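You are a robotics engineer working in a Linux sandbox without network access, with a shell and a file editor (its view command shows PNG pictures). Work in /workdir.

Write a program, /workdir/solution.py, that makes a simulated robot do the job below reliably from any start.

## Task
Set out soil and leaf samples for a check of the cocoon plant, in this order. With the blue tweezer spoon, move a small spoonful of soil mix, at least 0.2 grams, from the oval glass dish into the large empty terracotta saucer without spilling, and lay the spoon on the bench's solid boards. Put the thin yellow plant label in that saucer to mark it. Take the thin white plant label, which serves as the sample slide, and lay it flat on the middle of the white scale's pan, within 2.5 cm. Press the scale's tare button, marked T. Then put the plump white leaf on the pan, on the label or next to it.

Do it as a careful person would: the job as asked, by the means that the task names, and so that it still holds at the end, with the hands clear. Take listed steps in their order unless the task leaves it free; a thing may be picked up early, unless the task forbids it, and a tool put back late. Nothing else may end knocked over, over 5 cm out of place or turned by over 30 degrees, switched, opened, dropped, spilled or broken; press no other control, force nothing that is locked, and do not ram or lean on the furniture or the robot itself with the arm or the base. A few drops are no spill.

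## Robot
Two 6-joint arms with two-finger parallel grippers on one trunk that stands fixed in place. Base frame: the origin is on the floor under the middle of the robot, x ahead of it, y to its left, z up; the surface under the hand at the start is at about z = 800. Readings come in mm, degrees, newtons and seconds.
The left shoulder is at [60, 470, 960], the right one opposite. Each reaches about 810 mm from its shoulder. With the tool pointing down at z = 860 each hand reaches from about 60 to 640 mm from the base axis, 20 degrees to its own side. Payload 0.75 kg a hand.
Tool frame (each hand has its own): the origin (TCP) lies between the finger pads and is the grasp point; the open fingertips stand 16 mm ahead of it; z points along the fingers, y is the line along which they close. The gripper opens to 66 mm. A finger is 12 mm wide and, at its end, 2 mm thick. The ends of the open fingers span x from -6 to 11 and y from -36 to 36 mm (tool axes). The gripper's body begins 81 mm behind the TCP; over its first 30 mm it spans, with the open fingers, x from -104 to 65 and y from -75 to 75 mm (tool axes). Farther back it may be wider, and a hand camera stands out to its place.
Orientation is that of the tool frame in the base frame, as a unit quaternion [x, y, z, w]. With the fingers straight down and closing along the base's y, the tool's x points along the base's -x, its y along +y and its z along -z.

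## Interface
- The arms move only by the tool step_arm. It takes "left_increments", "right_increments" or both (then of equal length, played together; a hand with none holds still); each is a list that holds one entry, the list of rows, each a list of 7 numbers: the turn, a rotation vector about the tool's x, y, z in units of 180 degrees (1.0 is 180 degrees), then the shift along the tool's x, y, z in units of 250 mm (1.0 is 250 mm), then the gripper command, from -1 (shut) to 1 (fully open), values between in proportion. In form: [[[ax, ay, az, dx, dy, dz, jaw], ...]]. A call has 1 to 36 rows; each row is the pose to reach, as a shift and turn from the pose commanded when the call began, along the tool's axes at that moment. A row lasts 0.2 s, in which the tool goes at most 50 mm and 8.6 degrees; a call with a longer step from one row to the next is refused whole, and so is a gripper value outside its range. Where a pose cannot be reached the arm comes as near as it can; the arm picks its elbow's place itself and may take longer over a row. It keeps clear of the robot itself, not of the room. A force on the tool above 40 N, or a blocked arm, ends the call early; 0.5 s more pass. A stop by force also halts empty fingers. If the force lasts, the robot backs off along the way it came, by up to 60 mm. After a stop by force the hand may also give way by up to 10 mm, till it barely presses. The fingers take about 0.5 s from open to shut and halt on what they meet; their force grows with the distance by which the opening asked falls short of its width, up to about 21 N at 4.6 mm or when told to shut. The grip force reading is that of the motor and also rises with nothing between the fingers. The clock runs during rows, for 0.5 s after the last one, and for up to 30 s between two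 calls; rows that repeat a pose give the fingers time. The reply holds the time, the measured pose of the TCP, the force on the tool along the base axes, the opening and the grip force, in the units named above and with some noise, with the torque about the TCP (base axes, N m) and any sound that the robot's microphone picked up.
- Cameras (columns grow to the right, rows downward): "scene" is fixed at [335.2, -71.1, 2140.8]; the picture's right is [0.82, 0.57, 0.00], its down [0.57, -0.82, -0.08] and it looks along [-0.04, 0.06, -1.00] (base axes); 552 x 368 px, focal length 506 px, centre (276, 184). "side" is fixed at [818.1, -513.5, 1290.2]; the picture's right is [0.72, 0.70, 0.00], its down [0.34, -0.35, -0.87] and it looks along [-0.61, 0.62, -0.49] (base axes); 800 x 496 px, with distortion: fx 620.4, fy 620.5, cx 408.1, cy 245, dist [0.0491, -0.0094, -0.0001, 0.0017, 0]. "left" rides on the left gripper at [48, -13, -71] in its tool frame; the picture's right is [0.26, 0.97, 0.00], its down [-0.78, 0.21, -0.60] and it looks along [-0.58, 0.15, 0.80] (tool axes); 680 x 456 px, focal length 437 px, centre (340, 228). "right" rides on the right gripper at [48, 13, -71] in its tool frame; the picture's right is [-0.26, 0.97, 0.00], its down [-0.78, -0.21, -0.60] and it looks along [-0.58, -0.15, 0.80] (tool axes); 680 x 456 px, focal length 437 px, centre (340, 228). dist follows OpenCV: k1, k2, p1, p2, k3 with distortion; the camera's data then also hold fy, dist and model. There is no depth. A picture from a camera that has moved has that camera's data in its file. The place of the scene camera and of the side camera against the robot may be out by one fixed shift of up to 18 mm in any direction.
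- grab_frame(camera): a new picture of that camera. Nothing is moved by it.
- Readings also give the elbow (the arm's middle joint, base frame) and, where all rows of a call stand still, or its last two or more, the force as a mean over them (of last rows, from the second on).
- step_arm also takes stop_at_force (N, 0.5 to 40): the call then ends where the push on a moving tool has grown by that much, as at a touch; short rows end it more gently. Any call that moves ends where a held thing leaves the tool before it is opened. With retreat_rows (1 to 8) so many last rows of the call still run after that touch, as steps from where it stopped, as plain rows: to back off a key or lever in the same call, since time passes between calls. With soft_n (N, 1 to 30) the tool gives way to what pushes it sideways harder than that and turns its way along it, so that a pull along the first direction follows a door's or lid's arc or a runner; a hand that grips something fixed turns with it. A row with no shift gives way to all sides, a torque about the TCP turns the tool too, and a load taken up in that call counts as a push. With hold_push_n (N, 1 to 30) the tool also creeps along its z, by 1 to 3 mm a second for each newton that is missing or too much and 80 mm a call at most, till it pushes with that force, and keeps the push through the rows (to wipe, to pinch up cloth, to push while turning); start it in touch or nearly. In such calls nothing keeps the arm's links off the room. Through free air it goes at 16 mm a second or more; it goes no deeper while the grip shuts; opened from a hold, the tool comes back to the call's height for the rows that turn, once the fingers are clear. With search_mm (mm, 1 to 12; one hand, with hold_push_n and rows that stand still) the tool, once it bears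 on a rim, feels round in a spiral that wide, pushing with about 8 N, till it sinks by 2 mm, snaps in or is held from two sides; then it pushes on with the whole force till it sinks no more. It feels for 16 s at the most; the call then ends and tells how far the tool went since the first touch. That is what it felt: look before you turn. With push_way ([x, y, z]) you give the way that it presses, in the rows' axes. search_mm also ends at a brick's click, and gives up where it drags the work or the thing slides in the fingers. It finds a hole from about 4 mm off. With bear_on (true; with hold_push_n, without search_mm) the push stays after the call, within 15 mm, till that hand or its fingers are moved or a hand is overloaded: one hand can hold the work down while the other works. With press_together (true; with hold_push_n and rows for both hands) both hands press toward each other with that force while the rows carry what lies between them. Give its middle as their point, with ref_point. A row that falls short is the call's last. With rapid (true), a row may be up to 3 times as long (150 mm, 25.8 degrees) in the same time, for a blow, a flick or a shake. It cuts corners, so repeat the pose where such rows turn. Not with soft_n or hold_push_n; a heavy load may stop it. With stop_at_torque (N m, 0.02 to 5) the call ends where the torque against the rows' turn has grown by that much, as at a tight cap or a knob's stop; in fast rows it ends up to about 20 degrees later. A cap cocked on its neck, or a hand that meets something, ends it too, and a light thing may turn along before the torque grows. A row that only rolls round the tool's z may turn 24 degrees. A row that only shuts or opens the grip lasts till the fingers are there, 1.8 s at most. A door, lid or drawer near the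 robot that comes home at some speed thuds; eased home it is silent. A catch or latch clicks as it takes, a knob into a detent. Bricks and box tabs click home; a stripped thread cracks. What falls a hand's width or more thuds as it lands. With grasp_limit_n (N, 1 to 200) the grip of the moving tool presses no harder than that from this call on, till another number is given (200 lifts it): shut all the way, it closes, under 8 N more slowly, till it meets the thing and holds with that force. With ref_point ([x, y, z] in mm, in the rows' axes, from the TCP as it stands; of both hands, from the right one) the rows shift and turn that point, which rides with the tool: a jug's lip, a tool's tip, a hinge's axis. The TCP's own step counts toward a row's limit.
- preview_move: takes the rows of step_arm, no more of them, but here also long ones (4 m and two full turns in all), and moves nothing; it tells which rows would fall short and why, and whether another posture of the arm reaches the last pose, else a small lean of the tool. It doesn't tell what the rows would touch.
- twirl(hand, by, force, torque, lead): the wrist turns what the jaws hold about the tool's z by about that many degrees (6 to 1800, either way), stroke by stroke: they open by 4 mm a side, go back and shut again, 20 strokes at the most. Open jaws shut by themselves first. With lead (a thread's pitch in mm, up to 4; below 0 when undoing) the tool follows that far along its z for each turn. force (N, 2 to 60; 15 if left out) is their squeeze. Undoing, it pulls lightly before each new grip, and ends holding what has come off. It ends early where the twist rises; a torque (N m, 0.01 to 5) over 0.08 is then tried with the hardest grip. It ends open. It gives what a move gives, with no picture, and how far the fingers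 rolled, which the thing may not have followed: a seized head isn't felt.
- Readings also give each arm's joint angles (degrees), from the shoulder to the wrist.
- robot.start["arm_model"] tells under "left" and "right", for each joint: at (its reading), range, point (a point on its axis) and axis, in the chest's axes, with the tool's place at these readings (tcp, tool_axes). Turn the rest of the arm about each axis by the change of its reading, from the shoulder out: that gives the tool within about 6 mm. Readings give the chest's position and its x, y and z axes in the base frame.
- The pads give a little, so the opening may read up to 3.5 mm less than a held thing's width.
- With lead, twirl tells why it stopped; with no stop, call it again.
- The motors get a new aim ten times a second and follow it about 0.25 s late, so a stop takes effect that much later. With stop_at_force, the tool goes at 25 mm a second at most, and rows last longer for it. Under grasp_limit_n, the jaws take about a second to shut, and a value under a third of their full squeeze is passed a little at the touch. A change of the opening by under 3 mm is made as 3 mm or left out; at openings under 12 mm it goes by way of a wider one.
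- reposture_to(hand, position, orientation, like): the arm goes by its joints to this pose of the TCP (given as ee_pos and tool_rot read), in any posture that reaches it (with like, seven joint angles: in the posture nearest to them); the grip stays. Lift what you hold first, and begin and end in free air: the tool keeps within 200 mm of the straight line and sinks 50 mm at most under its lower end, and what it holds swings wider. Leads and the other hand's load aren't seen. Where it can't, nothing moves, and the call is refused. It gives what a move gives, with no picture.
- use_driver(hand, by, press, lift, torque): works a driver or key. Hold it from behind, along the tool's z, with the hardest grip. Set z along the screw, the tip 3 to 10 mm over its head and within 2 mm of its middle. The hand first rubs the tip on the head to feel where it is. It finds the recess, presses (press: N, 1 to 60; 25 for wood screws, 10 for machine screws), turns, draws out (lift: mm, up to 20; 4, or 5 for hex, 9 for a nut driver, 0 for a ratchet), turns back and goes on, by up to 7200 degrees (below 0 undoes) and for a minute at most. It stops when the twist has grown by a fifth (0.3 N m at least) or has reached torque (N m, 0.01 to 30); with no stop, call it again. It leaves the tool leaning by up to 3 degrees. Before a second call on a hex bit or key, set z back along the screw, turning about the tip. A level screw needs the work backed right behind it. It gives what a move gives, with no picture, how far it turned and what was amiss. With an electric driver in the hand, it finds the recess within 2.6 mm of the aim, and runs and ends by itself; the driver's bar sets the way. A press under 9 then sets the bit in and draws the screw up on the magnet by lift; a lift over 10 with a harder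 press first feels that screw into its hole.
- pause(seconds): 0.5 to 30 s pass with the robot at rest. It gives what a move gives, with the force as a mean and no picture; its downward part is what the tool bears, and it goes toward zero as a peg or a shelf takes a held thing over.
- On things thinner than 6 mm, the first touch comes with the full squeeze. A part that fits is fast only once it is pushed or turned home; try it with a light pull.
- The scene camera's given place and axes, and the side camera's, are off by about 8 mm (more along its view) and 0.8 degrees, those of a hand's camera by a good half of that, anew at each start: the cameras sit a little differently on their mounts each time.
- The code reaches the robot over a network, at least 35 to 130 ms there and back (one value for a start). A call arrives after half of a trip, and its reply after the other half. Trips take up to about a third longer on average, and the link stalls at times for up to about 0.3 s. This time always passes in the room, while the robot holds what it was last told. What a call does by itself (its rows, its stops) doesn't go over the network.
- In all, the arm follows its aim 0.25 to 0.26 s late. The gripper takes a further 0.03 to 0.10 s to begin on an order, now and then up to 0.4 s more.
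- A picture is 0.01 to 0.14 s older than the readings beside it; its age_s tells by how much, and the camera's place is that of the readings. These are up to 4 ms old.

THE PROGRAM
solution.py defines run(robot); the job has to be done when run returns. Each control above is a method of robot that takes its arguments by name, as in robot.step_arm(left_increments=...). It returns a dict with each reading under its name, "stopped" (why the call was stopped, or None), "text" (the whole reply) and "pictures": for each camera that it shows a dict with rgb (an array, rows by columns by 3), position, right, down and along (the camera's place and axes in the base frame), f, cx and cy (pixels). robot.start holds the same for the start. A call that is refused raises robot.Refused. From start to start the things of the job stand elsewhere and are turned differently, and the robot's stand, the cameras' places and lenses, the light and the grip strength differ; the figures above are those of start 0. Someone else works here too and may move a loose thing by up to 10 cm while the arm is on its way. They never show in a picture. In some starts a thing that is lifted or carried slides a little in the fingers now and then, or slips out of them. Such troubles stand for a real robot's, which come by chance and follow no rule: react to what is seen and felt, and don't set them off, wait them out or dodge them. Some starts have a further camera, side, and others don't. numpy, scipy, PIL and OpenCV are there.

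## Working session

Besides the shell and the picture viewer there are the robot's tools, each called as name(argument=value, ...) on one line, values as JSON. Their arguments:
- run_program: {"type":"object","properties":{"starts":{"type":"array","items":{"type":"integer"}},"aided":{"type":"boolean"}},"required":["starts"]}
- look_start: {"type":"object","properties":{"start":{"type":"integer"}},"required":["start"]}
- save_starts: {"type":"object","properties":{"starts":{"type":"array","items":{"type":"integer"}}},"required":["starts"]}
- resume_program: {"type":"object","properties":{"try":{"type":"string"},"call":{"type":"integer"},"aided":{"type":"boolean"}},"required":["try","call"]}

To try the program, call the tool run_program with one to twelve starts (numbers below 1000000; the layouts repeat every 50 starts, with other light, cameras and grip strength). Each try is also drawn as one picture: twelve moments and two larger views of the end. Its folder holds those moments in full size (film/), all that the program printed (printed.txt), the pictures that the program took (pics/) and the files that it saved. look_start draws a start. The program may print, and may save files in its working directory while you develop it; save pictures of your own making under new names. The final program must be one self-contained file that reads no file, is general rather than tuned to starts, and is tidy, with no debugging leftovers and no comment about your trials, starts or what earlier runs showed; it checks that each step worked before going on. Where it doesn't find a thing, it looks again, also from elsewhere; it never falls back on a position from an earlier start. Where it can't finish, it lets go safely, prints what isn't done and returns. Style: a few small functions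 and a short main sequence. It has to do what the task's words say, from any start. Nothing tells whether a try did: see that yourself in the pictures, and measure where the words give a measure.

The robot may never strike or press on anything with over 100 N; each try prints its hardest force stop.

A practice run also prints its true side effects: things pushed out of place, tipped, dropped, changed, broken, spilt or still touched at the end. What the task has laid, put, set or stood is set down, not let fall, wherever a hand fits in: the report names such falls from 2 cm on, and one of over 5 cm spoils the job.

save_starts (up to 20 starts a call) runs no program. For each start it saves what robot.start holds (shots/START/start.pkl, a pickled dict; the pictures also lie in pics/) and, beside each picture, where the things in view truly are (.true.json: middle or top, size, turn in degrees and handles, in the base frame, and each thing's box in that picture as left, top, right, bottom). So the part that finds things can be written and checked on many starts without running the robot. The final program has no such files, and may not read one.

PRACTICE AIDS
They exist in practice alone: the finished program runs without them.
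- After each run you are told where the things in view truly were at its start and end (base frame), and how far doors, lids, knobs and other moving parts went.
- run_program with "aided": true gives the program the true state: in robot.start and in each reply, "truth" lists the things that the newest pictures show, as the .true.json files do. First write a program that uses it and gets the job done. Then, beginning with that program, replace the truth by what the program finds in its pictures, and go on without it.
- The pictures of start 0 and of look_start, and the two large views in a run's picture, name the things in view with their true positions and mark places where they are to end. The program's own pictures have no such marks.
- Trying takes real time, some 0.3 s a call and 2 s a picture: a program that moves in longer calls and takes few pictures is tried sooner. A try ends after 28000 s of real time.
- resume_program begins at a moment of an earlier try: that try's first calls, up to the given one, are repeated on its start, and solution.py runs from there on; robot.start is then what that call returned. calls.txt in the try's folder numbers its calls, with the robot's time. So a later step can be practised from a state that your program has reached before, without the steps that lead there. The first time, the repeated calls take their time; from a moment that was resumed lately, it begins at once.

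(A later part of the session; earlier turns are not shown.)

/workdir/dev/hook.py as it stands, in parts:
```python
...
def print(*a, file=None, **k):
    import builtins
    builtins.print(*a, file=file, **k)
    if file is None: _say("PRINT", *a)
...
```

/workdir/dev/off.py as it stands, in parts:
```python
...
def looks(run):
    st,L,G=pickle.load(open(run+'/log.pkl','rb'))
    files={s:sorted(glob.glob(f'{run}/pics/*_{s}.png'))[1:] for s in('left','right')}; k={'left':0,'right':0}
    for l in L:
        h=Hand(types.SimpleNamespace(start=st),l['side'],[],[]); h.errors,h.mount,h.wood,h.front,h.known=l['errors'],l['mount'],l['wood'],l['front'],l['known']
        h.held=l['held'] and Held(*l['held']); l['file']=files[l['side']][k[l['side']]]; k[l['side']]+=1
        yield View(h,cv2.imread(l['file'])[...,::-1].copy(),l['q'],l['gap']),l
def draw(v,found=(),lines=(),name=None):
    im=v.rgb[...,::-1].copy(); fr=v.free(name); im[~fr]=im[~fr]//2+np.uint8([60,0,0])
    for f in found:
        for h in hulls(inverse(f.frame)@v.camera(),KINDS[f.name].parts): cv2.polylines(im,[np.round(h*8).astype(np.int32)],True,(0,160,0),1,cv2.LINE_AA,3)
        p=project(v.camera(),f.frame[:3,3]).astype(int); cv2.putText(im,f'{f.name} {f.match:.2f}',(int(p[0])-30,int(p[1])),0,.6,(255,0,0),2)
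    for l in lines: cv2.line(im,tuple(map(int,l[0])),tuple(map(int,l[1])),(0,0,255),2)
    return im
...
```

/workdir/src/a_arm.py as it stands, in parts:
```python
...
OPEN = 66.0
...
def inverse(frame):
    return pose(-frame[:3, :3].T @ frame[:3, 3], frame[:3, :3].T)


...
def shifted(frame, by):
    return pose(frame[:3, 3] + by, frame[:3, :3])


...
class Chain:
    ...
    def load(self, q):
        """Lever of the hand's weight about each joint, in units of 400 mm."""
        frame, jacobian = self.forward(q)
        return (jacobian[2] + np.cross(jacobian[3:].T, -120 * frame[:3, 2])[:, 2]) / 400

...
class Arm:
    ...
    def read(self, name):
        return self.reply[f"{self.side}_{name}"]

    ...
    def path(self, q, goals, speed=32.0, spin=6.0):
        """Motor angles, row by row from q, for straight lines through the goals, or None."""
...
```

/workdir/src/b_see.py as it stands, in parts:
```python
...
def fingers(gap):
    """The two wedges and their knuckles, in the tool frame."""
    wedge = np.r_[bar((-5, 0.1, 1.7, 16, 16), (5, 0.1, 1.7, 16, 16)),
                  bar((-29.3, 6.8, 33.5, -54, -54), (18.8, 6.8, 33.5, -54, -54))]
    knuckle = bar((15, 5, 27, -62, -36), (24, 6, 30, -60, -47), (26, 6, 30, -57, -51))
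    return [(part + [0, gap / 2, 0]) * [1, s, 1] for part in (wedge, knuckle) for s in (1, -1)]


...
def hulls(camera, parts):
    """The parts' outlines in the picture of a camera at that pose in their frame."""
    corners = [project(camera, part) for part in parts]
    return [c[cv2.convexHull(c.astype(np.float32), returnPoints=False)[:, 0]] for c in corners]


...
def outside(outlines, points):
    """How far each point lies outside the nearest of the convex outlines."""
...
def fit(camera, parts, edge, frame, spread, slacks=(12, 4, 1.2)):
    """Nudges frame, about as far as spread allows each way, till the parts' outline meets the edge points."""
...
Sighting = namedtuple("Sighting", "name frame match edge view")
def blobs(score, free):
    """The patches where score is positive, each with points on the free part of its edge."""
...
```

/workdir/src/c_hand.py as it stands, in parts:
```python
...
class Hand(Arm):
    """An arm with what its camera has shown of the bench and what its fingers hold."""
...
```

```bash
cd /workdir && cat src/d_job.py
```

```text
# ---------------------------------------------------------------- the job

LIP = pose([-71, 0, 0])       # the spoon's frame as seen from the lip of its bowl
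FLOOR = 5.0                   # height of the saucer's floor
TWO_GRAINS = 150              # square mm that two of the largest grains cover, each of nearly 0.2 g
LABEL_AREA = 1500             # square mm
WRITING = 155                 # square mm that the writing on a label covers
# The lip's way over the saucer's floor: distance along the heading, height and pitch.
POUR = [(0, 70, -4), (2, 32, 0), (7, 23, 30), (10, 23, 60), (10, 25, 85)]
SPOON_POINTS = np.concatenate([np.linspace([-73, y, 0], [71, y, 0], 12) for y in (-10, 10)])


def wrapped(degrees):
    return (degrees + 180) % 360 - 180


def grasp_way(cost, tool, opening):
    return Way(cost, [hover(tool), tool], opening)


def spoon_grasps(frame):
    """By the neck, if possible with the fingers leaning so far toward the bowl that it can be dipped and tipped."""
    return [grasp_way(abs(lean - 48) / 5, tip_pose(apply(frame, [12, 0, 0]), yaw_of(frame[:3, 0]), lean), 26)
            for lean in (48, 30, 15, 0, -15)]


def spoon_course(point, yaw, course, swing=0):
    """The spoon's poses when its lip follows a course laid out from the point, swinging round as it tips upright."""
    return [pose(point, heading(yaw)) @ pose([along, 0, z], heading(swing * pitch / 90, pitch)) @ LIP
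            for along, z, pitch in course]


def scoop(hand):
    """Dips the spoon at a fresh spot, well away from the dish's wall."""
    soil, ways = hand.known["soil"], []
    depths = np.array([21, 19.5, 17]) + 1.5 * min(len(hand.holes), 3)     # deeper after a spoonful that fell short
    strokes = {pitch: [(-85, 65, 20), (-35, 28, pitch), (-25, 6, pitch), (15, -depth, pitch),
                       (30, 2 - depth, pitch - 4), (35, 0, 11), (36, 38, -4)]
               for pitch, depth in zip((30, 24, 19), depths)}
    for dx, dy, yaw, pitch in product(range(-105, 106, 15), range(-60, 61, 10), range(0, 180, 15), strokes):
        spoons = spoon_course(apply(soil, [dx, dy, 0]), yaw, strokes[pitch])
        points = np.concatenate([apply(spoon, SPOON_POINTS) for spoon in spoons])
        low = apply(inverse(soil), points[points[:, 2] < BENCH + 62])
        outermost = np.hypot(low[:, 0] / 138, low[:, 1] / 96).max()
        if outermost < 0.9:
            poses = [spoon @ hand.held.tool for spoon in spoons]
            dug = sum(max(0, 30 - distance(poses[-1], hole)) for hole in hand.holes)
            ways.append(Way(10 * max(outermost - 0.7, 0) + abs(yaw - 75) / 15 + (30 - pitch) / 3 + dug / 5, poses, 8))
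    start, *stroke = hand.choose(ways, "soil").poses
    hand.go(start, within=2)
    seen = hand.look().track("soil", soil)
    if not seen or distance(seen.frame, soil) > 25:
        raise Trouble("the dish is not where it was seen")
    hand.holes.append(stroke[-1])
    hand.move(*stroke, speed=6, spin=3, wait=3)


def pour(hand):
    """Tips the spoon low over the saucer and then, a little higher, past upright so that no grain stays in it."""
    def ways(saucer):
        for yaw, swing, height in product(range(0, 140, 10), range(0, 106, 15), (40, 55)):
            spoons = spoon_course(apply(saucer, [0, 0, FLOOR]), yaw, POUR + [(5, height, 105)], swing)
            cost = abs(yaw - 75) / 30 + abs(swing - 45) / 60 + (height - 40) / 10
            yield Way(cost, [spoon @ hand.held.tool for spoon in spoons], 8)

    poses = hand.approach("saucer", ways)
    hand.move(*poses, speed=7, spin=4, wait=5)
    hand.move(raised(poses[0], 40), speed=15)


def lay_spoon(hand):
    """Lays the held spoon near its old place, along the boards and clear of everything else."""
    ways = []
    for yaw, dx, dy in product(range(70, 131, 15), range(-60, 61, 15), range(-150, 61, 15)):
        frame = pose([*hand.held.origin[:2, 3] + [dx, dy], BENCH + 6], heading(yaw))
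        points = apply(frame, SPOON_POINTS)
        if hand.on_boards(points, -20).all() and hand.room(points).min() > 20:
            ways.append(hand.setting(abs(yaw - 100) / 15 + np.hypot(dx, dy) / 30, frame))
    over, tool = hand.choose(ways).poses
    hand.go(over)
    hand.set_down(tool)


def granules(hand):
    """Points in the saucer's frame, one for each square mm, where something grey or dark covers its floor."""
    seen, span = hand.locate("saucer"), np.arange(-56, 56.1, 0.5)
    view, floor = seen.view, raised(seen.frame, FLOOR + 3)
    x, y = np.meshgrid(span, span)
    red = np.log(view.rgb[..., 0] + 10.0)
    dark = cv2.morphologyEx(view.plan_view(red, floor, span, span), cv2.MORPH_BLACKHAT, disc(20)) > 0.35
    grey = view.plan_view(view.colour("clay"), floor, span, span) < -0.1
    covered = (dark | grey) & (view.plan_view(view.free(), floor, span, span) > 0.99) & (np.hypot(x, y) < 54)
    covered = cv2.morphologyEx(covered.astype(np.uint8), cv2.MORPH_OPEN, disc(3)) > 0
    return np.c_[x[covered], y[covered], 0 * x[covered]][::4]


def take_spoon(hand):
    """Takes the spoon, and turns it on the boards first if the hand cannot lean enough the way it lies."""
    hand.take("spoon", spoon_grasps)
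    if hand.held.tool[0, 2] < np.sin(np.radians(40)):
        lay_spoon(hand)
        hand.take("spoon", spoon_grasps)


def enough_soil(hand):
    return len(granules(hand)) > TWO_GRAINS


def move_soil(hand):
    hand.locate("soil")
    take_spoon(hand)
    scoop(hand)
    pour(hand)
    lay_spoon(hand)


def spoon_put_away(hand):
    """Whether the spoon lies free on the boards, with nothing but blue to be seen in its bowl."""
    spoon = hand.locate("spoon").frame
    bowl, points, span = spoon @ pose([49, 0, 5]), apply(spoon, SPOON_POINTS), np.arange(-15, 16.0)
    view = hand.look_at(bowl, 200)
    foreign = view.plan_view((view.colour("blue") < -0.25) & view.free(), bowl, span, span[12:-12])
    return foreign.sum() < 12 and hand.on_boards(points).all() and hand.room(points).min() > 0 and not hand.fumbled


def put_spoon_away(hand):
    take_spoon(hand)
    pour(hand)
    lay_spoon(hand)


def saucer_marked(hand):
    """Whether half a label's worth of yellow shows within the saucer's rim."""
    seen, span = hand.locate("saucer"), np.arange(-65, 65.1)
    view = seen.view
    yellow = view.plan_view((view.colour("yellow") > 0) & view.free(), raised(seen.frame, 10), span, span)
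    return yellow[np.hypot(*np.meshgrid(span, span)) < 65].sum() > LABEL_AREA / 2


def mark_saucer(hand):
    def grasps(frame):
        return [grasp_way(abs(wrapped(yaw - hand.outward(frame))) / 90 + abs(lean - 25) / 10,
                          tip_pose(apply(frame, [0, 0, -5]), yaw, lean), 30)
                for yaw in yaw_of(frame[:3, 0]) + np.array([0, 180]) for lean in (25, 15, 5, 35, 45)]

    def places(saucer):
        for swing, aside in product(range(-90, 91, 15), (0, 8, -8)):
            frame = pose([*saucer[:2, 3], BENCH + FLOOR + 11], heading(yaw_of(hand.held.origin[:3, 0]) + swing))
            frame = frame @ pose([0, aside, 0])
            x, y, _ = np.abs(apply(inverse(frame), saucer[:3, 3] + soil)).T
            yield hand.setting(abs(swing) / 60 + abs(aside) / 16 + np.sum(y < np.where(x < 12, 20, 10)) / 15, frame)

    soil = granules(hand) @ hand.known["saucer"][:3, :3].T
    hand.take("yellow label", grasps)
    hand.set_down(*hand.approach("saucer", places))


def pan_of(hand, scale):
    """The frame of the pan's middle, with x pointing away from the scale's button."""
    return scale @ pose(axes=heading(0 if scale[:3, 0] @ hand.rearward > 0 else 180)) @ pose([18, 0, 17.8])


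def marks_on_pan(hand):
    """Points on the pan, one for each square mm, that are darker than their surroundings: writing and shadows."""
    button, scale = hand.locate("button").frame, hand.locate("scale").frame
    hand.rearward = scale[:3, 3] - button[:3, 3]
    pan, span = pan_of(hand, scale), np.arange(-62, 62.1, 0.5)
    view = hand.look_at(pan, 260)
    grey = view.plan_view(view.grey(), pan, span, span)
    free = view.plan_view(view.free(), pan, span, span) > 0.99
    depth = cv2.morphologyEx(np.where(free, grey, np.median(grey[free])), cv2.MORPH_BLACKHAT, disc(25))
    return span[np.argwhere(depth > 0.18)[::4, ::-1]]


def slide_laid(hand):
    marks = marks_on_pan(hand)
    return len(marks) > WRITING / 2 and np.linalg.norm(marks.mean(0)) < 30


def lay_slide(hand):
    def grasps(frame):
        return [grasp_way(abs(lean - 60) / 5, tip_pose(apply(frame, [38, 0, -4]), yaw_of(frame[:3, 0]), lean), 32)
                for lean in (60, 50, 70)]

    def places(scale):
        centre = pan_of(hand, scale)[:3, 3] + [0, 0, 8]
        return [hand.setting(abs(swing) / 30, pose(centre, heading(yaw_of(hand.held.origin[:3, 0]) + swing)))
                for swing in range(-90, 91, 15)]

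    hand.take("white label", grasps)
    hand.set_down(*hand.approach("scale", places))


def tared(hand):
    return hand.clicked


def press_tare(hand):
    def presses(button):
        tools = [(abs(swing) / 45, tip_pose(apply(button, [0, 0, 20.5]), hand.outward(button) + swing))
                 for swing in (0, 45, -45)]
        return [Way(cost, [raised(tool, 25), tool], 20) for cost, tool in tools]

    hand.locate("button")
    tool, = hand.approach("button", presses)
    hand.grip(0, grasp_limit_n=200)
    hand.move(raised(tool, 5), speed=8, within=1)
    hand.clicked = any("click" in hand.move(raised(tool, -depth), speed=3) for depth in (3, 6, 9, 13, 17))
    hand.move(raised(tool, 30), speed=10)


def leaf_added(hand):
    return len(marks_on_pan(hand)) > 2 * WRITING and not hand.fumbled


def add_leaf(hand):
    def grasps(frame):
        twists, leans, tilts = (0, 20, -20, 40, -40, 55, -55), (10, -5, 25, -25, 40, 52), (0, 10, -10, 20, -20)
        for flip, twist, lean, tilt in product((0, 180), twists, leans, tilts):
            yaw = yaw_of(frame[:3, 0]) + flip + twist
            tool = tip_pose(frame[:3, 3], yaw, lean, tilt)
            tool = raised(tool, frame[2, 3] - 4 - apply(tool, hand_points(12))[:, 2].min())
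            cost = abs(twist) / 10 + abs(lean - 10) / 20 + abs(tilt) / 5 + abs(wrapped(yaw - hand.outward(frame))) / 90
            yield grasp_way(cost, tool, 24 + 0.33 * abs(twist))

    def places(scale):
        pan = pan_of(hand, scale)
        slide = pose(pan[:3, 3], heading(yaw_of(hand.known["white label"][:3, 0])))
        for yaw, aside in product(range(0, 360, 30), (20, -20)):
            way = hand.setting(0, slide @ pose([0, aside, 6.5], heading(yaw)))
            twist = wrapped(yaw_of(way.poses[0][:3, 1]) - 90 - hand.outward(pan))
            yield way._replace(cost=2 * abs(np.sin(np.radians(yaw))) + abs(twist) / 90)

    name = "leaf"
    if hand.fumbled and hand.look_at(hand.known["scale"], 260).find("leaf on the scale"):
        name = "leaf on the scale"
        hand.known[name] = raised(hand.known["scale"], 23)
    hand.take(name, grasps)
    hand.set_down(*hand.approach("scale", places))


@contextmanager
def safely(hand):
    """On trouble within, says what it was and has the hand put back what it holds and move clear."""
    troubles = Trouble, hand.robot.Refused, ValueError
    try:
        yield
    except troubles as trouble:
        print(f"Trouble: {trouble}")
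        for _ in range(3):
            with suppress(*troubles):
                hand.recover()
                break


def attempt(hand, is_done, step):
    """Does a step, a few times if need be, till it is seen to be done."""
    for tries_left in reversed(range(7)):
        with safely(hand):
            if hand.front is None:
                hand.survey()
            if is_done(hand):
                return True
            if tries_left:
                step(hand)
    return False


def run(robot):
    right = Hand(robot, "right", ["saucer", "pot"], ["soil", "spoon", "yellow label"])
    left = Hand(robot, "left", ["scale", "button", "small saucer"], ["pot", "soil", "white label", "leaf"])
    steps = [(right, enough_soil, move_soil, "soil into the saucer"),
             (right, spoon_put_away, put_spoon_away, "empty spoon onto the boards"),
             (right, saucer_marked, mark_saucer, "yellow label into the saucer"),
             (left, slide_laid, lay_slide, "white label onto the pan"),
             (left, tared, press_tare, "tare"),
             (left, leaf_added, add_leaf, "leaf onto the pan")]
    working = left
    while steps:
        hand, is_done, step, _ = steps[0]
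        if hand is not working:
            with safely(working):
                working.park()
            working = hand
        if not attempt(hand, is_done, step):
            break
        steps.pop(0)
    with safely(working):
        working.park()
    print("Not done: " + ", ".join(words for *_, words in steps) if steps else "All done.")
```

```bash
cd /workdir && ls runs | tail -14 && ls runs/035_*2163* runs/035_*2163*/pics | head -80 && cat dev/hook.py && cat dev/off.py && cat tools/sum.py
```

```text
034_start1258
034_start838
035_start2001
035_start2056
035_start2107
035_start2163
035_start2216
035_start2274
035_start2325
035_start2380
035_start2433
035_start2486
035_start2537
035_start2590
runs/035_start2163:
calls.txt
dev.txt
film
film.png
log.pkl
pics
printed.txt
solution.py

runs/035_start2163/pics:
000_left.json
000_left.png
000_right.json
000_right.png
000_scene.json
000_scene.png
000_side.json
000_side.png
006_right.json
006_right.png
009_right.json
009_right.png
011_right.json
011_right.png
014_right.json
014_right.png
017_right.json
017_right.png
019_right.json
019_right.png
022_right.json
022_right.png
024_right.json
024_right.png
027_right.json
027_right.png
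030_right.json
030_right.png
033_right.json
033_right.png
035_right.json
035_right.png
038_right.json
038_right.png
042_right.json
042_right.png
057_right.json
057_right.png
059_right.json
059_right.png
062_right.json
062_right.png
067_right.json
067_right.png
082_right.json
082_right.png
084_right.json
084_right.png
087_right.json
087_right.png
092_right.json
092_right.png
106_right.json
106_right.png
108_right.json
108_right.png
110_right.json
110_right.png
114_right.json
114_right.png
125_right.json
125_right.png
127_right.json
127_right.png
129_right.json
129_right.png
133_right.json
133_right.png
142_right.json


# ======================= DEV ONLY: logging against the truth
import pickle, time, traceback, os
_H = []; _T = {}; _LOOKS = []; _LOG = []; _T0 = time.process_time()
_NAMES = {"spoon": "tweezer spoon", "saucer": "pot saucer", "soil": "oval glass dish", "scale": "kitchen scale", "leaf": "cocoon plant leaf",
          "button": "kitchen scale tare button", "small saucer": "fertiliser saucer"}
def _note(truth):
    for t in truth or []:
        if "centre" not in t: continue
        n = t["name"]
        if n == "plant label": n = "white label" if t["centre"][1] > 20 else "yellow label"
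        if n == "little terracotta pot": n = "potL" if t["centre"][1] > 20 else "potR"
        if n in _T and np.linalg.norm(np.subtract(_T[n]["centre"], t["centre"])) > 3 and "prong" not in n and not any(h.held and _NAMES.get(h.held.name, h.held.name) in (n, "") or h.held and "label" in h.held.name and "label" in n for h in _H):
            _say("    ~", n, _T[n]["centre"], "->", t["centre"], t.get("yaw"), t.get("tilt"))
        _T[n] = dict(t, _n=_N[0])
def _tr(name, side="right"):
    if name == "pot": name = "potL" if side == "left" else "potR"
    return _T.get(_NAMES.get(name, name))
def _f(frame): return "(%.1f %.1f %.1f | %.0f %.0f)" % (*frame[:3, 3], yaw_of(frame[:3, 0]), -np.degrees(np.arcsin(frame[2, 0])))
def _ts(name, side):
    t = _tr(name, side)
    return "" if t is None else "true %s y%s t%s" % (t["centre"], t.get("yaw"), t.get("tilt"))
_OUT = open("dev.txt", "w")
def _say(*a): print("[%d %.0fs]" % (_N[0], _N[1]), *a, file=_OUT, flush=True)
def print(*a, file=None, **k):
    import builtins
    builtins.print(*a, file=file, **k)
    if file is None: _say("PRINT", *a)
_N = [0, 0]
class _Spy:
    def __init__(s, r): s.r = r; s.start = r.start; s.Refused = r.Refused; _note(r.start.get("truth"))
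    def __getattr__(s, k):
        f = getattr(s.r, k)
        def g(**kw):
            out = f(**kw); _N[0] += 1; _N[1] = out.get("time", _N[1]); _note(out.get("truth"))
            if "heard" in out.get("text", ""): _say([l for l in out["text"].split("\n") if "heard" in l])
            if out.get("stopped"): _say("STOP", out["stopped"])
            return out
        return g
def _wrap(cls, name, after):
    f = getattr(cls, name)
    def g(self, *a, **k):
        out = f(self, *a, **k); after(self, out, *a, **k); return out
    g.__name__ = name
    setattr(cls, name, g)
def _look(h, v):
    _LOOKS.append(dict(n=_N[0], side=h.side, q=v.q, gap=v.gap, held=None if h.held is None else tuple(h.held), truth=dict(_T), known=dict(h.known),
                       errors=h.errors.copy(), mount=h.mount.copy(), wood=h.wood, front=h.front, by=[f.name for f in traceback.extract_stack()[-7:-2]]))
_wrap(Hand, "look", _look)
_REL = {}
def _rel(h, *a, **k):
    if not h.held: return
    t = _tr(h.held.name)
    if t and t.get("_n") == _N[0]:
        E = h.tool() @ inverse(h.held.tool); r = apply(E, [0, 0, 0]) - t["centre"]
        _say("      held", h.held.name, np.round(-r @ E[:3, :3], 1), "yaw/tilt", t.get("yaw"), t.get("tilt"), "exp", _f(E), "gap", h.read("finger_gap"))
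_wrap(Hand, "look", _rel)
_wrap(Hand, "__init__", lambda h, *a: _H.append(h))
_mp = marks_on_pan
def marks_on_pan(h):
    o = _mp(h); _say("  marks", len(o), np.round(o.mean(0)) if len(o) else ""); return o
_wrap(Hand, "survey", lambda h, o: _say("survey", h.side, "front %.1f" % h.front, "cpu %.0f" % (time.process_time() - _T0), "; ".join("%s %.2f %.0f,%.0f" % (s.name, s.match, *s.frame[:2, 3]) for s in h.guesses)))
_wrap(Hand, "locate", lambda h, o, n: _say("locate", n, _f(o.frame), "m%.2f" % o.match, _ts(n, h.side)))
_wrap(Hand, "choose", lambda h, o, w, *a: _say("  way cost %.1f room %.0f" % (o.cost, h.room(np.concatenate([apply(f, hand_points(o.opening)) for f in o.poses]), *a).min()), "z axis", np.round(o.poses[-1][:3, 2], 2)))
_wrap(View, "track", lambda v, o, n, f, *a, **k: _say("  track", n, None if o is None else "%s m%.2f d%.1f" % (_f(o.frame), o.match, distance(o.frame, f)), _ts(n, v.hand.side)))
_wrap(Arm, "grip", lambda h, o, op, *a, **k: _say("  grip", round(op), "->", h.read("finger_gap"), "tip", np.round(apply(h.tool(), [0, 0, TIP]), 1)))
_wrap(Arm, "close_in", lambda h, o, g: _say("  closed in, off by", np.round(h.tool()[:3, 3] - g[:3, 3], 1), "force", h.read("wrist_force")))
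def _sent(h, o, aims, **k): _LOG.append((h.side, h.aim.copy(), h.direction.copy(), h.joints(), h.chain.solve(h.command, h.aim)[0], _N[0], h.read('wrist_force')))
_wrap(Arm, "send", _sent)
_gr = granules
def granules(h):
    o = _gr(h); _say("  granules", len(o)); return o
def _told(f):
    def g(h):
        o = f(h); _say("==", f.__name__, o); return o
    g.__name__ = f.__name__; return g
for _n in "enough_soil move_soil spoon_put_away put_spoon_away saucer_marked mark_saucer slide_laid lay_slide tared press_tare leaf_added add_leaf".split():
    globals()[_n] = _told(globals()[_n])
_wrap(Hand, "recover", lambda h, o: _say("== recover"))
_run = run
def run(robot):
    try:
        (globals().get("_test") or _run)(_Spy(robot))
    except Exception:
        print(traceback.format_exc())
    finally:
        st = {k: v for k, v in robot.start.items() if k != "pictures"}
        pickle.dump((st, _LOOKS, _LOG), open("log.pkl", "wb")); _say("cpu %.0f" % (time.process_time() - _T0))
# offline access to a run's looks: for v,l in looks('runs/013_start0')
import pickle,sys,time,types,glob,os,re
exec(''.join(open('/workdir/src/'+f).read() for f in ('a_arm.py','b_see.py','c_hand.py','d_job.py')))
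sys.path.insert(0,'/workdir/tools'); from montage import montage
np.set_printoptions(precision=1,suppress=True,linewidth=200)
def looks(run):
    st,L,G=pickle.load(open(run+'/log.pkl','rb'))
    files={s:sorted(glob.glob(f'{run}/pics/*_{s}.png'))[1:] for s in('left','right')}; k={'left':0,'right':0}
    for l in L:
        h=Hand(types.SimpleNamespace(start=st),l['side'],[],[]); h.errors,h.mount,h.wood,h.front,h.known=l['errors'],l['mount'],l['wood'],l['front'],l['known']
        h.held=l['held'] and Held(*l['held']); l['file']=files[l['side']][k[l['side']]]; k[l['side']]+=1
        yield View(h,cv2.imread(l['file'])[...,::-1].copy(),l['q'],l['gap']),l
def draw(v,found=(),lines=(),name=None):
    im=v.rgb[...,::-1].copy(); fr=v.free(name); im[~fr]=im[~fr]//2+np.uint8([60,0,0])
    for f in found:
        for h in hulls(inverse(f.frame)@v.camera(),KINDS[f.name].parts): cv2.polylines(im,[np.round(h*8).astype(np.int32)],True,(0,160,0),1,cv2.LINE_AA,3)
        p=project(v.camera(),f.frame[:3,3]).astype(int); cv2.putText(im,f'{f.name} {f.match:.2f}',(int(p[0])-30,int(p[1])),0,.6,(255,0,0),2)
    for l in lines: cv2.line(im,tuple(map(int,l[0])),tuple(map(int,l[1])),(0,0,255),2)
    return im
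def fs(frame): return "(%.1f %.1f %.1f | %.0f %.0f)" % (*frame[:3, 3], yaw_of(frame[:3, 0]), -np.degrees(np.arcsin(frame[2, 0])))
# compact digest of dev.txt files: python3 tools/sum.py 029
import sys,glob,re
import numpy as np
for d in sorted(glob.glob('/workdir/runs/%s_*'%sys.argv[1])):
    try: L=open(d+'/dev.txt').read().split('\n')
    except: continue
    out=[];held={}
    for x in L:
        m=re.match(r'\[(\d+) (\d+)s\] +(.*)',x)
        if not m: continue
        n,t,s=m.groups()
        if s.startswith('PRINT') and 'All done' not in s or s.startswith('STOP'): out.append(n+':'+s[:110])
        elif s.startswith('~'): out.append(n+':'+re.sub(r'\.0','',s))
        elif s.startswith('granules'): out.append('g'+s.split()[1])
        elif s.startswith('marks') and s.split()[1]!='0': out.append('m'+re.sub(r'[ .]+',' ',s[6:]))
        elif s.startswith('survey'): out.append('S'+s.split()[1][0])
        elif s.startswith('track'):
            k=re.search(r'm([\d.]+) d([\d.]+)',s)
            if not k or float(k.group(1))<0.78 or float(k.group(2))>(12 if 'soil' in s else 7): out.append(n+':tr '+re.match(r'track ([a-z ]+)',s).group(1)+(k.group(0) if k else 'None'))
        elif s.startswith('closed in'):
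            v=np.array(re.search(r'\[(.*?)\]',s).group(1).split(),float)
            if np.abs(v).max()>3.5: out.append(n+':off'+str(v))
        elif s.startswith('way cost'):
            k=re.match(r'way cost ([\d.]+) room (-?\d+)',s)
            if float(k.group(2))<6: out.append(n+':room'+k.group(2))
        elif s.startswith('grip 0'):
            g=float(s.split()[3])
            if not(g<0.5 or 6<g<7.6 or 9<g<12 or 15.3<g<16.3): out.append(n+':gap%s'%g)
    print(d.split('_start')[1],'(%ss)'%t,'; '.join(out))
```

```bash
cd /workdir && head -24 runs/035_start2163/dev.txt | cut -c1-220; cat > /tmp/m1.py <<'E'
exec(open('/workdir/dev/off.py').read())
ims=[]
for k,(v,l) in enumerate(looks('/workdir/runs/035_start2163')):
    if 11<=k<=14:
        print(l['n'],l['by'],np.round(l['errors'],1), np.round(l['mount'][:3,3],1))
        ims.append(draw(v,[Sighting('spoon',l['known']['spoon'],1,None,v)] ))
cv2.imwrite('/workdir/view/a.png',np.vstack([np.hstack(ims[:2]),np.hstack(ims[2:4])]))
E
python3 /tmp/m1.py; ls runs/035_start2163/film
```

```text
[24 42s] survey right front 221.1 cpu 9 saucer 1.00 432,-209; yellow label 0.97 576,-179; spoon 0.93 285,-298; pot 0.85 572,-178; soil 0.97 409,-6; pot 0.80 743,-298; pot 0.77 437,-241; soil 0.82 373,-9; pot 0.70 415,-18
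[26 54s] locate saucer (432.1 -208.2 800.0 | 54 -0) m0.99 true [430.0, -210.0, 810.0] y-90.0 t0
[26 54s]   granules 0
[26 54s] == enough_soil False
[28 57s] locate soil (408.6 -6.6 837.0 | 179 -0) m0.95 true [410.0, -5.0, 826.0] y0.0 t0
[30 61s] locate spoon (285.6 -298.3 805.0 | 143 -0) m0.95 true [286.0, -300.0, 805.0] y143.0 t0
[30 61s]   way cost 0.0 room 23 z axis [-0.59  0.45 -0.67]
[33 71s]   track spoon (281.7 -296.5 805.0 | 143 -0) m0.91 d4.3 true [286.0, -300.0, 805.0] y143.0 t0
[39 78s]   closed in, off by [ 2.2 -0.1  0.4] force [5.4, 0.0, 5.0]
[40 80s]   grip 0 -> 0.0 tip [ 274.4 -289.5  805.5]
[40 80s] PRINT Trouble: the spoon is not between the fingers
[41 82s]   grip 0 -> 0.0 tip [ 274.8 -289.4  805.6]
[42 83s]   grip 26 -> 26.0 tip [ 275.  -289.5  805.7]
[43 86s] == recover
[45 92s] locate saucer (431.7 -208.2 800.0 | 49 -0) m0.99 true [430.0, -210.0, 810.0] y-90.0 t0
[45 92s]   granules 0
[45 92s] == enough_soil False
[47 96s] locate soil (394.5 -7.0 837.0 | -169 -0) m0.94 true [410.0, -5.0, 826.0] y0.0 t0
[49 100s] locate spoon (285.7 -298.2 805.0 | 143 -0) m0.95 true [286.0, -300.0, 805.0] y143.0 t0
[49 100s]   way cost 0.0 room 23 z axis [-0.59  0.45 -0.67]
[53 110s]   track spoon (281.5 -296.5 805.0 | 143 -0) m0.90 d4.5 true [286.0, -300.0, 805.0] y143.0 t0
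[59 118s]   closed in, off by [3.1 0.3 2.4] force [3.8, -0.1, 5.2]
[60 120s]   grip 0 -> 0.0 tip [ 275.2 -288.3  807.5]
[60 120s] PRINT Trouble: the spoon is not between the fingers
28 ['g', 'locate', 'find_near', 'look_at', 'g'] [-0.2  0.4 -0.4  0.8 -0.1  0.6  0.2  0.1  0.4 -6.1 -0.2  3.7  0.   0.1  0.   0.3  0.4 -0.   0.9] [ 46.8   3.7 -95. ]
30 ['g', 'locate', 'find_near', 'look_at', 'g'] [-0.2  0.4 -0.4  0.8 -0.1  0.6  0.2  0.1  0.4 -6.1 -0.2  3.7  0.   0.1  0.   0.3  0.4 -0.   0.9] [ 46.8   3.7 -95. ]
33 ['move_soil', 'take_spoon', 'take', 'approach', 'g'] [-0.2  0.4 -0.4  0.8 -0.1  0.6  0.2  0.1  0.4 -6.1 -0.2  3.7  0.   0.1  0.   0.3  0.4 -0.   0.9] [ 46.8   3.7 -95. ]
45 ['g', 'locate', 'find_near', 'look_at', 'g'] [-0.2  0.4 -0.4  0.8 -0.1  0.6  0.2  0.1  0.4 -6.1 -0.2  3.7  0.   0.1  0.   0.3  0.4 -0.   0.9] [ 46.8   3.7 -95. ]
00_0s.png
01_18s.png
02_30s.png
03_61s.png
04_83s.png
05_100s.png
06_122s.png
07_140s.png
08_173s.png
09_209s.png
10_244s.png
11_285s.png
```

View /workdir/view/a.png

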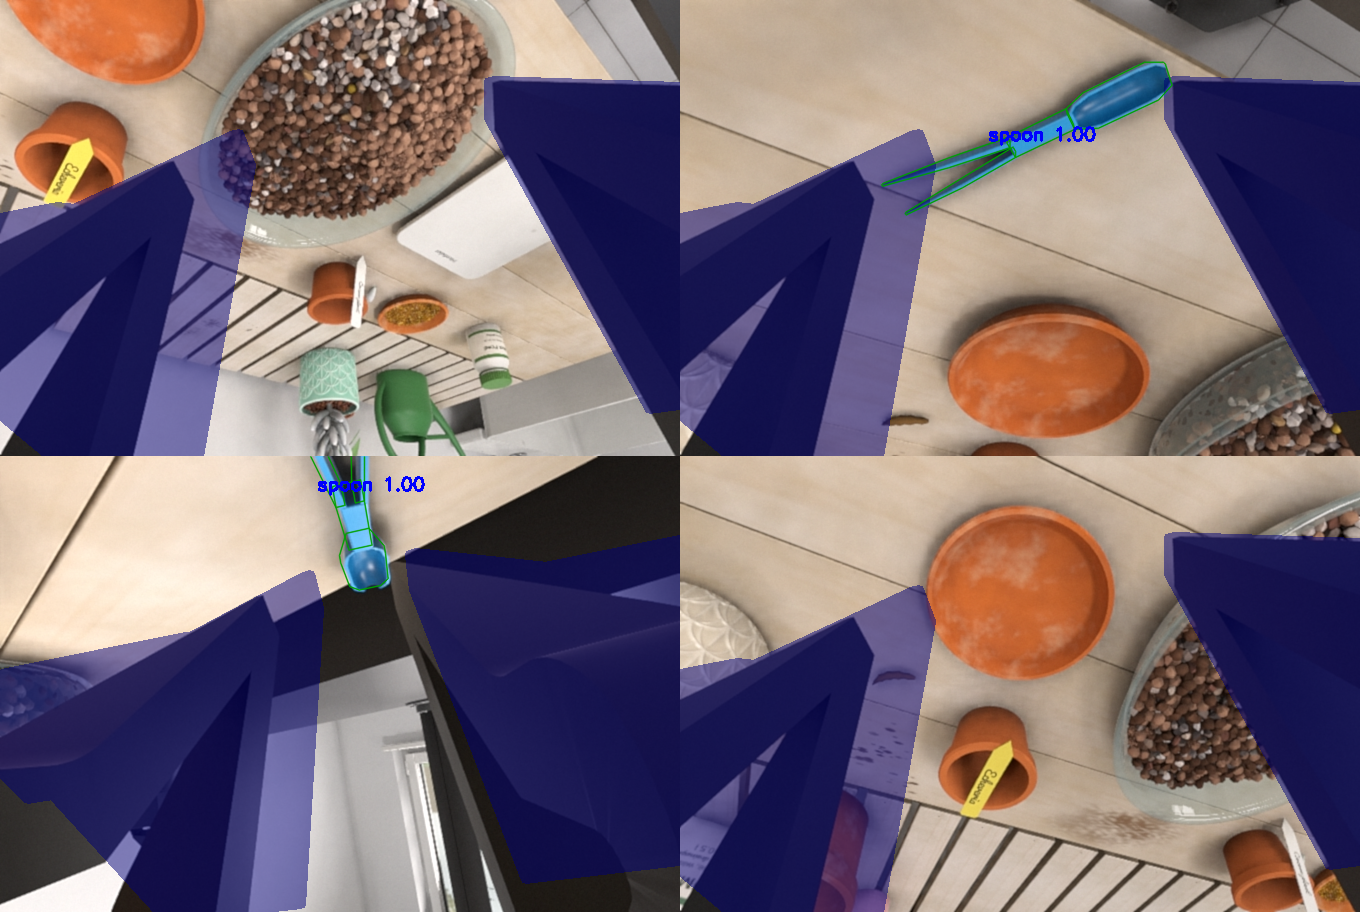

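```bash
cd /workdir && cat > /tmp/m2.py <<'E'
exec(open('/workdir/dev/off.py').read())
import os
rows=[]
for run in sorted(glob.glob('/workdir/runs/03[0-5]_*')+glob.glob('/workdir/runs/029_*')):
    if not os.path.exists(run+'/log.pkl'): continue
    st,L,G=pickle.load(open(run+'/log.pkl','rb'))
    s=''
    for side in('right','left'):
        l=[l for l in L if l['side']==side and l['front'] is not None]
        if l:
            h=Hand(types.SimpleNamespace(start=st),side,[],[])
            s+=' %s %s %s'%(side[0],np.round(l[0]['mount'][:3,3]-h.mount[:3,3],1),np.round(l[0]['errors'][9:12],1))
    print(run.split('_start')[1],s)
V=[v for v,l in looks('/workdir/runs/035_start2163')][:10]
still = np.sort([view.rgb.mean(2) for view in V], 0)[-len(V) // 4]
thr=np.percentile(still, [15, 60]).mean(); print(thr)
dark = blobs(thr - still, np.ones(still.shape, bool))
im=cv2.cvtColor(still.astype(np.uint8),cv2.COLOR_GRAY2BGR)
for p in dark:
    print(p.mask.sum(),len(p.edge))
    for e in p.edge: cv2.circle(im,tuple(map(int,e)),2,(0,0,255),-1)
h=Hand(types.SimpleNamespace(start=V[0].hand.robot.start),'right',[],[])
for o in hulls(h.mount,fingers(OPEN)[:2]): cv2.polylines(im,[o.astype(np.int32)],True,(0,200,0),1)
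cv2.imwrite('/workdir/view/a.png',im)
E
python3 /tmp/m2.py
```

```text
17  r [2.1 0.8 1.3] [2.6 1.3 1.3] l [-8.1 -6.4  6.2] [-8.7 -5.3  5.7]
2  r [-4.8 -1.7  7.5] [-5.3 -1.7  7.3]
20  r [1.9 0.2 0.6] [ 1.4  0.2 -0.1] l [2.1 0.9 0.2] [2.  0.5 0.4]
23  r [-5.3 -0.6  8.1] [-5.  -1.4  7.6] l [ 4.  -8.5 -8.4] [ 3.8 -8.5 -8.1]
29  r [ 5.4 -0.5 -5.2] [ 5.2 -1.3 -5. ] l [-9.5  2.3 10.9] [-10.    2.   10.2]
31  r [ 2.7 -3.  -5.3] [ 2.  -3.2 -5.5] l [-1.5 -2.6  3.6] [-1.3 -2.4  3.6]
32  r [-1.7  6.4  2.5] [-2.3  6.8  2.4] l [-2.5  2.3  0.7] [-2.7  3.5  0.5]
33  r [ 1.2 -1.5 -5.8] [ 0.9 -2.3 -6.2] l [1.4 6.  1.2] [-0.1  6.2  1.1]
44  r [-0.  -2.7  2.5] [ 0.1 -2.7  1.5] l [ 5.6 -0.7 -6.2] [ 4.5 -1.3 -6.6]
45  r [ 6.1  0.1 -9.7] [ 5.6 -0.2 -9.8] l [ 0.1  3.5 -1.7] [-0.4  3.3 -2.1]
47  r [ 1.4  1.6 -3.7] [ 1.2  2.4 -3.3] l [1.  7.8 3.2] [1.2 8.2 3.5]
63  r [6.9 1.2 0. ] [6.9 1.1 0.4] l [-0.8  4.9  4.7] [-0.7  5.9  4.3]
110  r [-3.3 -1.5  2.9] [-4.3 -1.3  2.9] l [-0.8 -1.7 -2.8] [-1.2 -0.5 -2.4]
161  r [ 3.1 -1.4  0.4] [ 3.1 -1.9  0.4] l [4.5 3.  0.5] [5.  3.3 0.4]
2  r [-4.9 -1.7  7.5] [-5.7 -2.3  7.2] l [-5.1 -3.4  1.6] [-5.2 -3.3  1.9]
20  r [1.9 0.2 0.6] [2.  0.1 0.8] l [2.1 1.  0.2] [ 1.8  1.  -0.1]
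212  r [ 4.6 -2.5 -4.8] [ 4.5 -2.7 -4.2] l [-6.3  3.   3.6] [-6.1  2.4  3.5]
264  r [ 3.7 -2.   0.9] [ 3.3 -2.1  1.3] l [ 4.9  0.7 -1.2] [ 4.7  0.1 -1.4]
315  r [ 0.5 -4.5  3.7] [ 0.5 -4.6  4.3] l [-7.9 -1.5 11.5] [-7.9 -2.5 11.5]
368  r [ 4.2  4.3 -3.2] [ 3.2  4.2 -2.5] l [-3.  -2.3  5.3] [-3.9 -1.1  5. ]
419  r [-0.1  1.7  7.7] [-0.5  1.9  8. ] l [ 1.6  1.3 -4. ] [ 1.1  1.1 -3. ]
44  r [ 0.  -2.7  2.5] [ 0.5 -2.5  2. ] l [ 5.6 -0.6 -6.2] [ 4.5 -1.4 -6.5]
472  r [ 0.7 -1.1 -4.8] [-0.1 -1.4 -4.5] l [ 0.4 -2.4  1.4] [ 0.3 -2.2  1.3]
526  r [ 3.5  4.7 -4.3] [ 3.2  5.3 -4.2] l [ 4.6  0.4 -2.6] [ 4.1  1.8 -3.8]
419  l [ 1.6  1.3 -4. ] [ 1.1  1.1 -3. ]
1043  r [ 6.6  8.4 -5.4] [ 6.   8.4 -5.1] l [ 2.9  1.5 -4.4] [ 2.2  1.6 -4.8]
1096  r [ 5.6  1.  -4.8] [ 5.3  0.6 -4.7] l [-0.   4.5  3.9] [-0.1  4.1  4.2]
1148  r [-1.5 -1.5 -5.9] [-1.9 -1.  -5.3] l [0.1 2.2 1.8] [-0.7  2.1  0.9]
604  r [-2.2  4.9  2.1] [-2.8  4.6  2.9] l [-3.3  2.5  2.4] [-3.2  2.7  2.1]
627  r [-7.9 -5.   3. ] [-8.5 -5.2  2.9] l [-2.4  2.9  2.6] [-2.5  2.6  2.3]
678  r [-1.6  4.   3.2] [-1.9  4.4  3.2] l [ 0.7 -3.8 -0.9] [-0.1 -3.4 -1.8]
734  r [ 0.2  2.8 -1.5] [ 0.3  2.5 -1.6] l [ 0.6 -0.2  0.3] [ 0.2 -0.   0. ]
785  r [ 2.3 -5.7  4.4] [ 1.8 -6.2  4.2] l [0.5 0.8 0.2] [ 0.4  1.  -0. ]
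838  r [-3.1  2.  -0.6] [-3.3  1.3 -0.3]
889  r [ 2.9  2.  -1.5] [ 2.1  2.8 -2.4] l [ 0.3  1.5 -3.4] [-0.3  2.  -3.7]
941  r [-0.2 -3.8  1.8] [-0.8 -3.6  0.9] l [-2.9 -1.5  4.3] [-2.8 -0.7  4.1]
992  r [-0.5  0.9 -1.6] [-1.1  0.9 -2.3] l [-2.2 -2.2 -3.7] [-2.1 -2.9 -4. ]
1199  r [-1.5  1.9 -2.6] [-1.9  2.2 -2.8] l [-1.8 -1.9  2.6] [-2.3 -1.9  2.7]
1232  r [ 2.   2.3 -0.7] [ 1.9  1.5 -1.6] l [-2.2 -3.5  2.4] [-2.5 -3.1  2.1]
838  r [-3.1  2.1 -0.6] [-3.3  1.4  0.2] l [1.5 6.7 2.9] [1.7 7.  2.6]
1199  r [-1.5  1.9 -2.6] [-1.8  2.  -3.5] l [-1.8 -1.9  2.5] [-2.1 -1.6  2.5]
1258  r [-0.7 -5.6  0.5] [-0.8 -5.8  0.8] l [ 2.7 -0.3  0.1] [ 2.8 -0.7  1.3]
838  r [-3.1  2.  -0.6] [-2.7  1.7 -0.4] l [1.5 6.7 2.8] [1.6 7.4 2.9]
2001  r [-6.9  0.3 -0.4] [-7.5  0.7 -0. ] l [-2.2 -2.9 -2.7] [-1.8 -2.  -2.3]
2056  r [-0.8 -1.7 -4.7] [-2.1 -1.5 -5.1] l [-1.1  3.8  4.2] [-1.6  3.5  2.9]
2107  r [-0.3  3.7 -2.1] [-0.2  2.5 -1.3] l [-4.3 -1.9  7.4] [-4.1 -1.4  7.1]
2163  r [  2.3  -9.1 -24.2] [-6.1 -0.2  3.7]
2216  r [ 2.9 -1.9  2.3] [ 2.2 -1.9  2.2] l [ 6.4  2.5 -1.8] [ 5.8  2.7 -2.1]
2274  r [-0.3  8.6  0.3] [-0.7  9.8  1. ] l [ 0.1 -1.1 -6.4] [-0.5 -0.5 -6.2]
2325  r [ 1.2 -1.1 -4.1] [ 0.7 -0.7 -3.9] l [ 3.6  1.7 -6.1] [ 4.3  2.4 -6.2]
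2380  r [ 2.1 -1.5  0.6] [ 2.1 -1.3  1.1] l [ 2.2 -1.7 -2.2] [ 2.4 -0.9 -2.8]
2433  r [ 5.4  2.7 -2.1] [ 5.1  2.5 -2.2] l [-3.8 -2.4 -1.9] [-3.3 -3.9 -1.6]
2486  r [ 2.1  2.6 -2.5] [ 1.5  2.9 -2.7] l [ 2.5 -2.5 -2.6] [ 2.3 -2.9 -2.6]
2537  r [-1.9 -1.3  2.2] [-2.8 -0.8  2. ] l [-4.6 -4.2  8.2] [-5.  -4.5  8.1]
2590  r [ 0.7 -5.9  4.6] [-0.1 -7.1  4.9] l [-5.   1.6 -1.8] [-4.7  0.1 -1.9]
115.16666666666667
37831 83
40087 84
```

View /workdir/view/a.png

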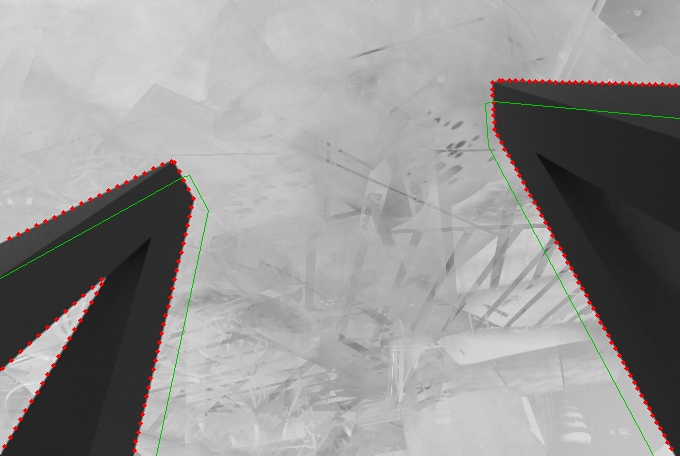

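```bash
cd /workdir && cat tools/sub.py && cp -r src old/src_0730 && cat > /tmp/m3.py <<'E'
exec(open('/workdir/dev/off.py').read())
import os
def edges(views,hull):
    still = np.sort([view.rgb.mean(2) for view in views], 0)[-len(views) // 4]
    dark = [p.edge for p in blobs(np.percentile(still, [15, 60]).mean() - still, np.ones(still.shape, bool)) if p.mask.sum()>5000]
    if hull:
        dark=[e[outside([e[cv2.convexHull(e.astype(np.float32), returnPoints=False)[:, 0]]], e) > -3] for e in dark]
    return np.concatenate(dark)
rng=np.random.default_rng(0); seen=set(); bad={0:0,1:0}; n=0
for run in sorted(glob.glob('/workdir/runs/03[0-5]_*')+glob.glob('/workdir/runs/029_*')):
    if not os.path.exists(run+'/log.pkl') or run.split('_start')[1] in seen: continue
    seen.add(run.split('_start')[1])
    VL=list(looks(run))
    for side in('right','left'):
        V=[v for v,l in VL if l['side']==side and l['front'] is None]
        E=[l['errors'] for v,l in VL if l['side']==side and l['front'] is not None]
        if len(V)!=10 or not E: continue
        h=Hand(types.SimpleNamespace(start=V[0].hand.robot.start),side,[],[])
        s=''; n+=1
        for hull in(0,1):
            e=edges(V,hull); res=[]
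            for k in range(5):
                m=shifted(h.mount,rng.normal(0,4,3)*(k>0))
                f=inverse(fit(m, fingers(OPEN)[:2], e, np.eye(4), [0.5, 0.5, 0.5, 8, 8, 8], (30, 10, 3, 1))) @ m
                res.append(f[:3,3]-h.mount[:3,3]-E[0][9:12])
                if k==0: on=np.mean(np.abs(outside(hulls(f,fingers(OPEN)[:2]),e))<3)
            res=np.array(res); b=(np.linalg.norm(res,axis=1)>4).sum(); bad[hull]+=b
            s+=' | %s on%.2f bad%d'%(np.round(res[0],1),on,b)
        if 'bad0' not in s.split('|')[1] or 'bad0' not in s.split('|')[2] or on<0.9: print(run.split('_start')[1],side,s,flush=True)
print(n,bad)
E
time python3 /tmp/m3.py
```

```text
def sub(path, a, b, n=1):
    path={'A':'/workdir/src/a_arm.py','B':'/workdir/src/b_see.py','C':'/workdir/src/c_hand.py','D':'/workdir/src/d_job.py','H':'/workdir/dev/hook.py','P':'/workdir/dev/plan.py'}.get(path,path)
    s=open(path).read(); assert s.count(a)>=1, (path,a); s=s.replace(a,b) if n==0 else s.replace(a,b,n); open(path,'w').write(s)
2 right  | [ 0.4 -0.1  0.1] on0.82 bad2 | [ 0.4 -0.1  0.1] on0.99 bad0
29 left  | [0.5 0.3 0.7] on0.83 bad3 | [0.5 0.3 0.7] on0.99 bad0
31 left  | [-0.2 -0.2  0.1] on0.82 bad1 | [-0.2 -0.2  0.1] on0.99 bad0
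33 right  | [0.3 0.8 0.4] on0.80 bad1 | [0.3 0.8 0.4] on0.98 bad0
33 left  | [ 1.5 -0.2  0. ] on0.81 bad1 | [ 1.5 -0.2  0. ] on0.99 bad0
110 right  | [ 1.  -0.2 -0. ] on0.82 bad1 | [ 1.  -0.2 -0. ] on0.99 bad0
161 right  | [ 0.   0.5 -0.1] on0.82 bad1 | [ 0.   0.5 -0.1] on0.99 bad0
212 left  | [-0.2  0.6  0.1] on0.81 bad3 | [-0.2  0.6  0.1] on0.97 bad0
472 left  | [ 0.  -0.3  0.1] on0.81 bad1 | [ 0.  -0.3  0.1] on0.99 bad0
1148 right  | [ 0.4 -0.4 -0.6] on0.77 bad2 | [ 0.4 -0.5 -0.6] on0.97 bad0
604 left  | [-0.2 -0.2  0.3] on0.81 bad2 | [-0.2 -0.2  0.3] on0.99 bad0
678 left  | [ 0.9 -0.4  0.9] on0.81 bad2 | [ 0.9 -0.4  0.9] on0.99 bad0
734 right  | [-0.1  0.3  0. ] on0.81 bad1 | [-0.1  0.3  0. ] on0.99 bad0
734 left  | [ 0.3 -0.1  0.3] on0.81 bad1 | [ 0.3 -0.1  0.2] on0.99 bad0
941 right  | [ 0.6 -0.3  0.8] on0.81 bad3 | [ 0.6 -0.3  0.8] on0.99 bad0
941 left  | [-0.1 -0.8  0.1] on0.82 bad1 | [-0.1 -0.8  0.1] on0.99 bad0
1232 right  | [0.1 0.8 0.9] on0.80 bad1 | [0.1 0.8 0.9] on0.99 bad0
1258 right  | [ 0.1  0.2 -0.3] on0.80 bad1 | [ 0.1  0.2 -0.3] on0.99 bad0
1258 left  | [-0.1  0.4 -1.2] on0.81 bad1 | [-0.1  0.4 -1.2] on0.99 bad0
2107 left  | [-0.2 -0.5  0.3] on0.82 bad1 | [-0.2 -0.5  0.3] on0.99 bad0
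2163 right  | [  8.4  -8.9 -28. ] on0.56 bad2 | [ 0.3 -0.3  0.5] on0.99 bad0
2325 left  | [-0.7 -0.7  0.2] on0.76 bad2 | [-0.7 -0.7  0.2] on0.96 bad0
2433 right  | [0.3 0.2 0.1] on0.80 bad1 | [0.3 0.2 0.1] on0.99 bad0
93 {0: np.int64(35), 1: np.int64(0)}
real	1m15.626s
user	1m10.949s
sys	0m2.137s
```

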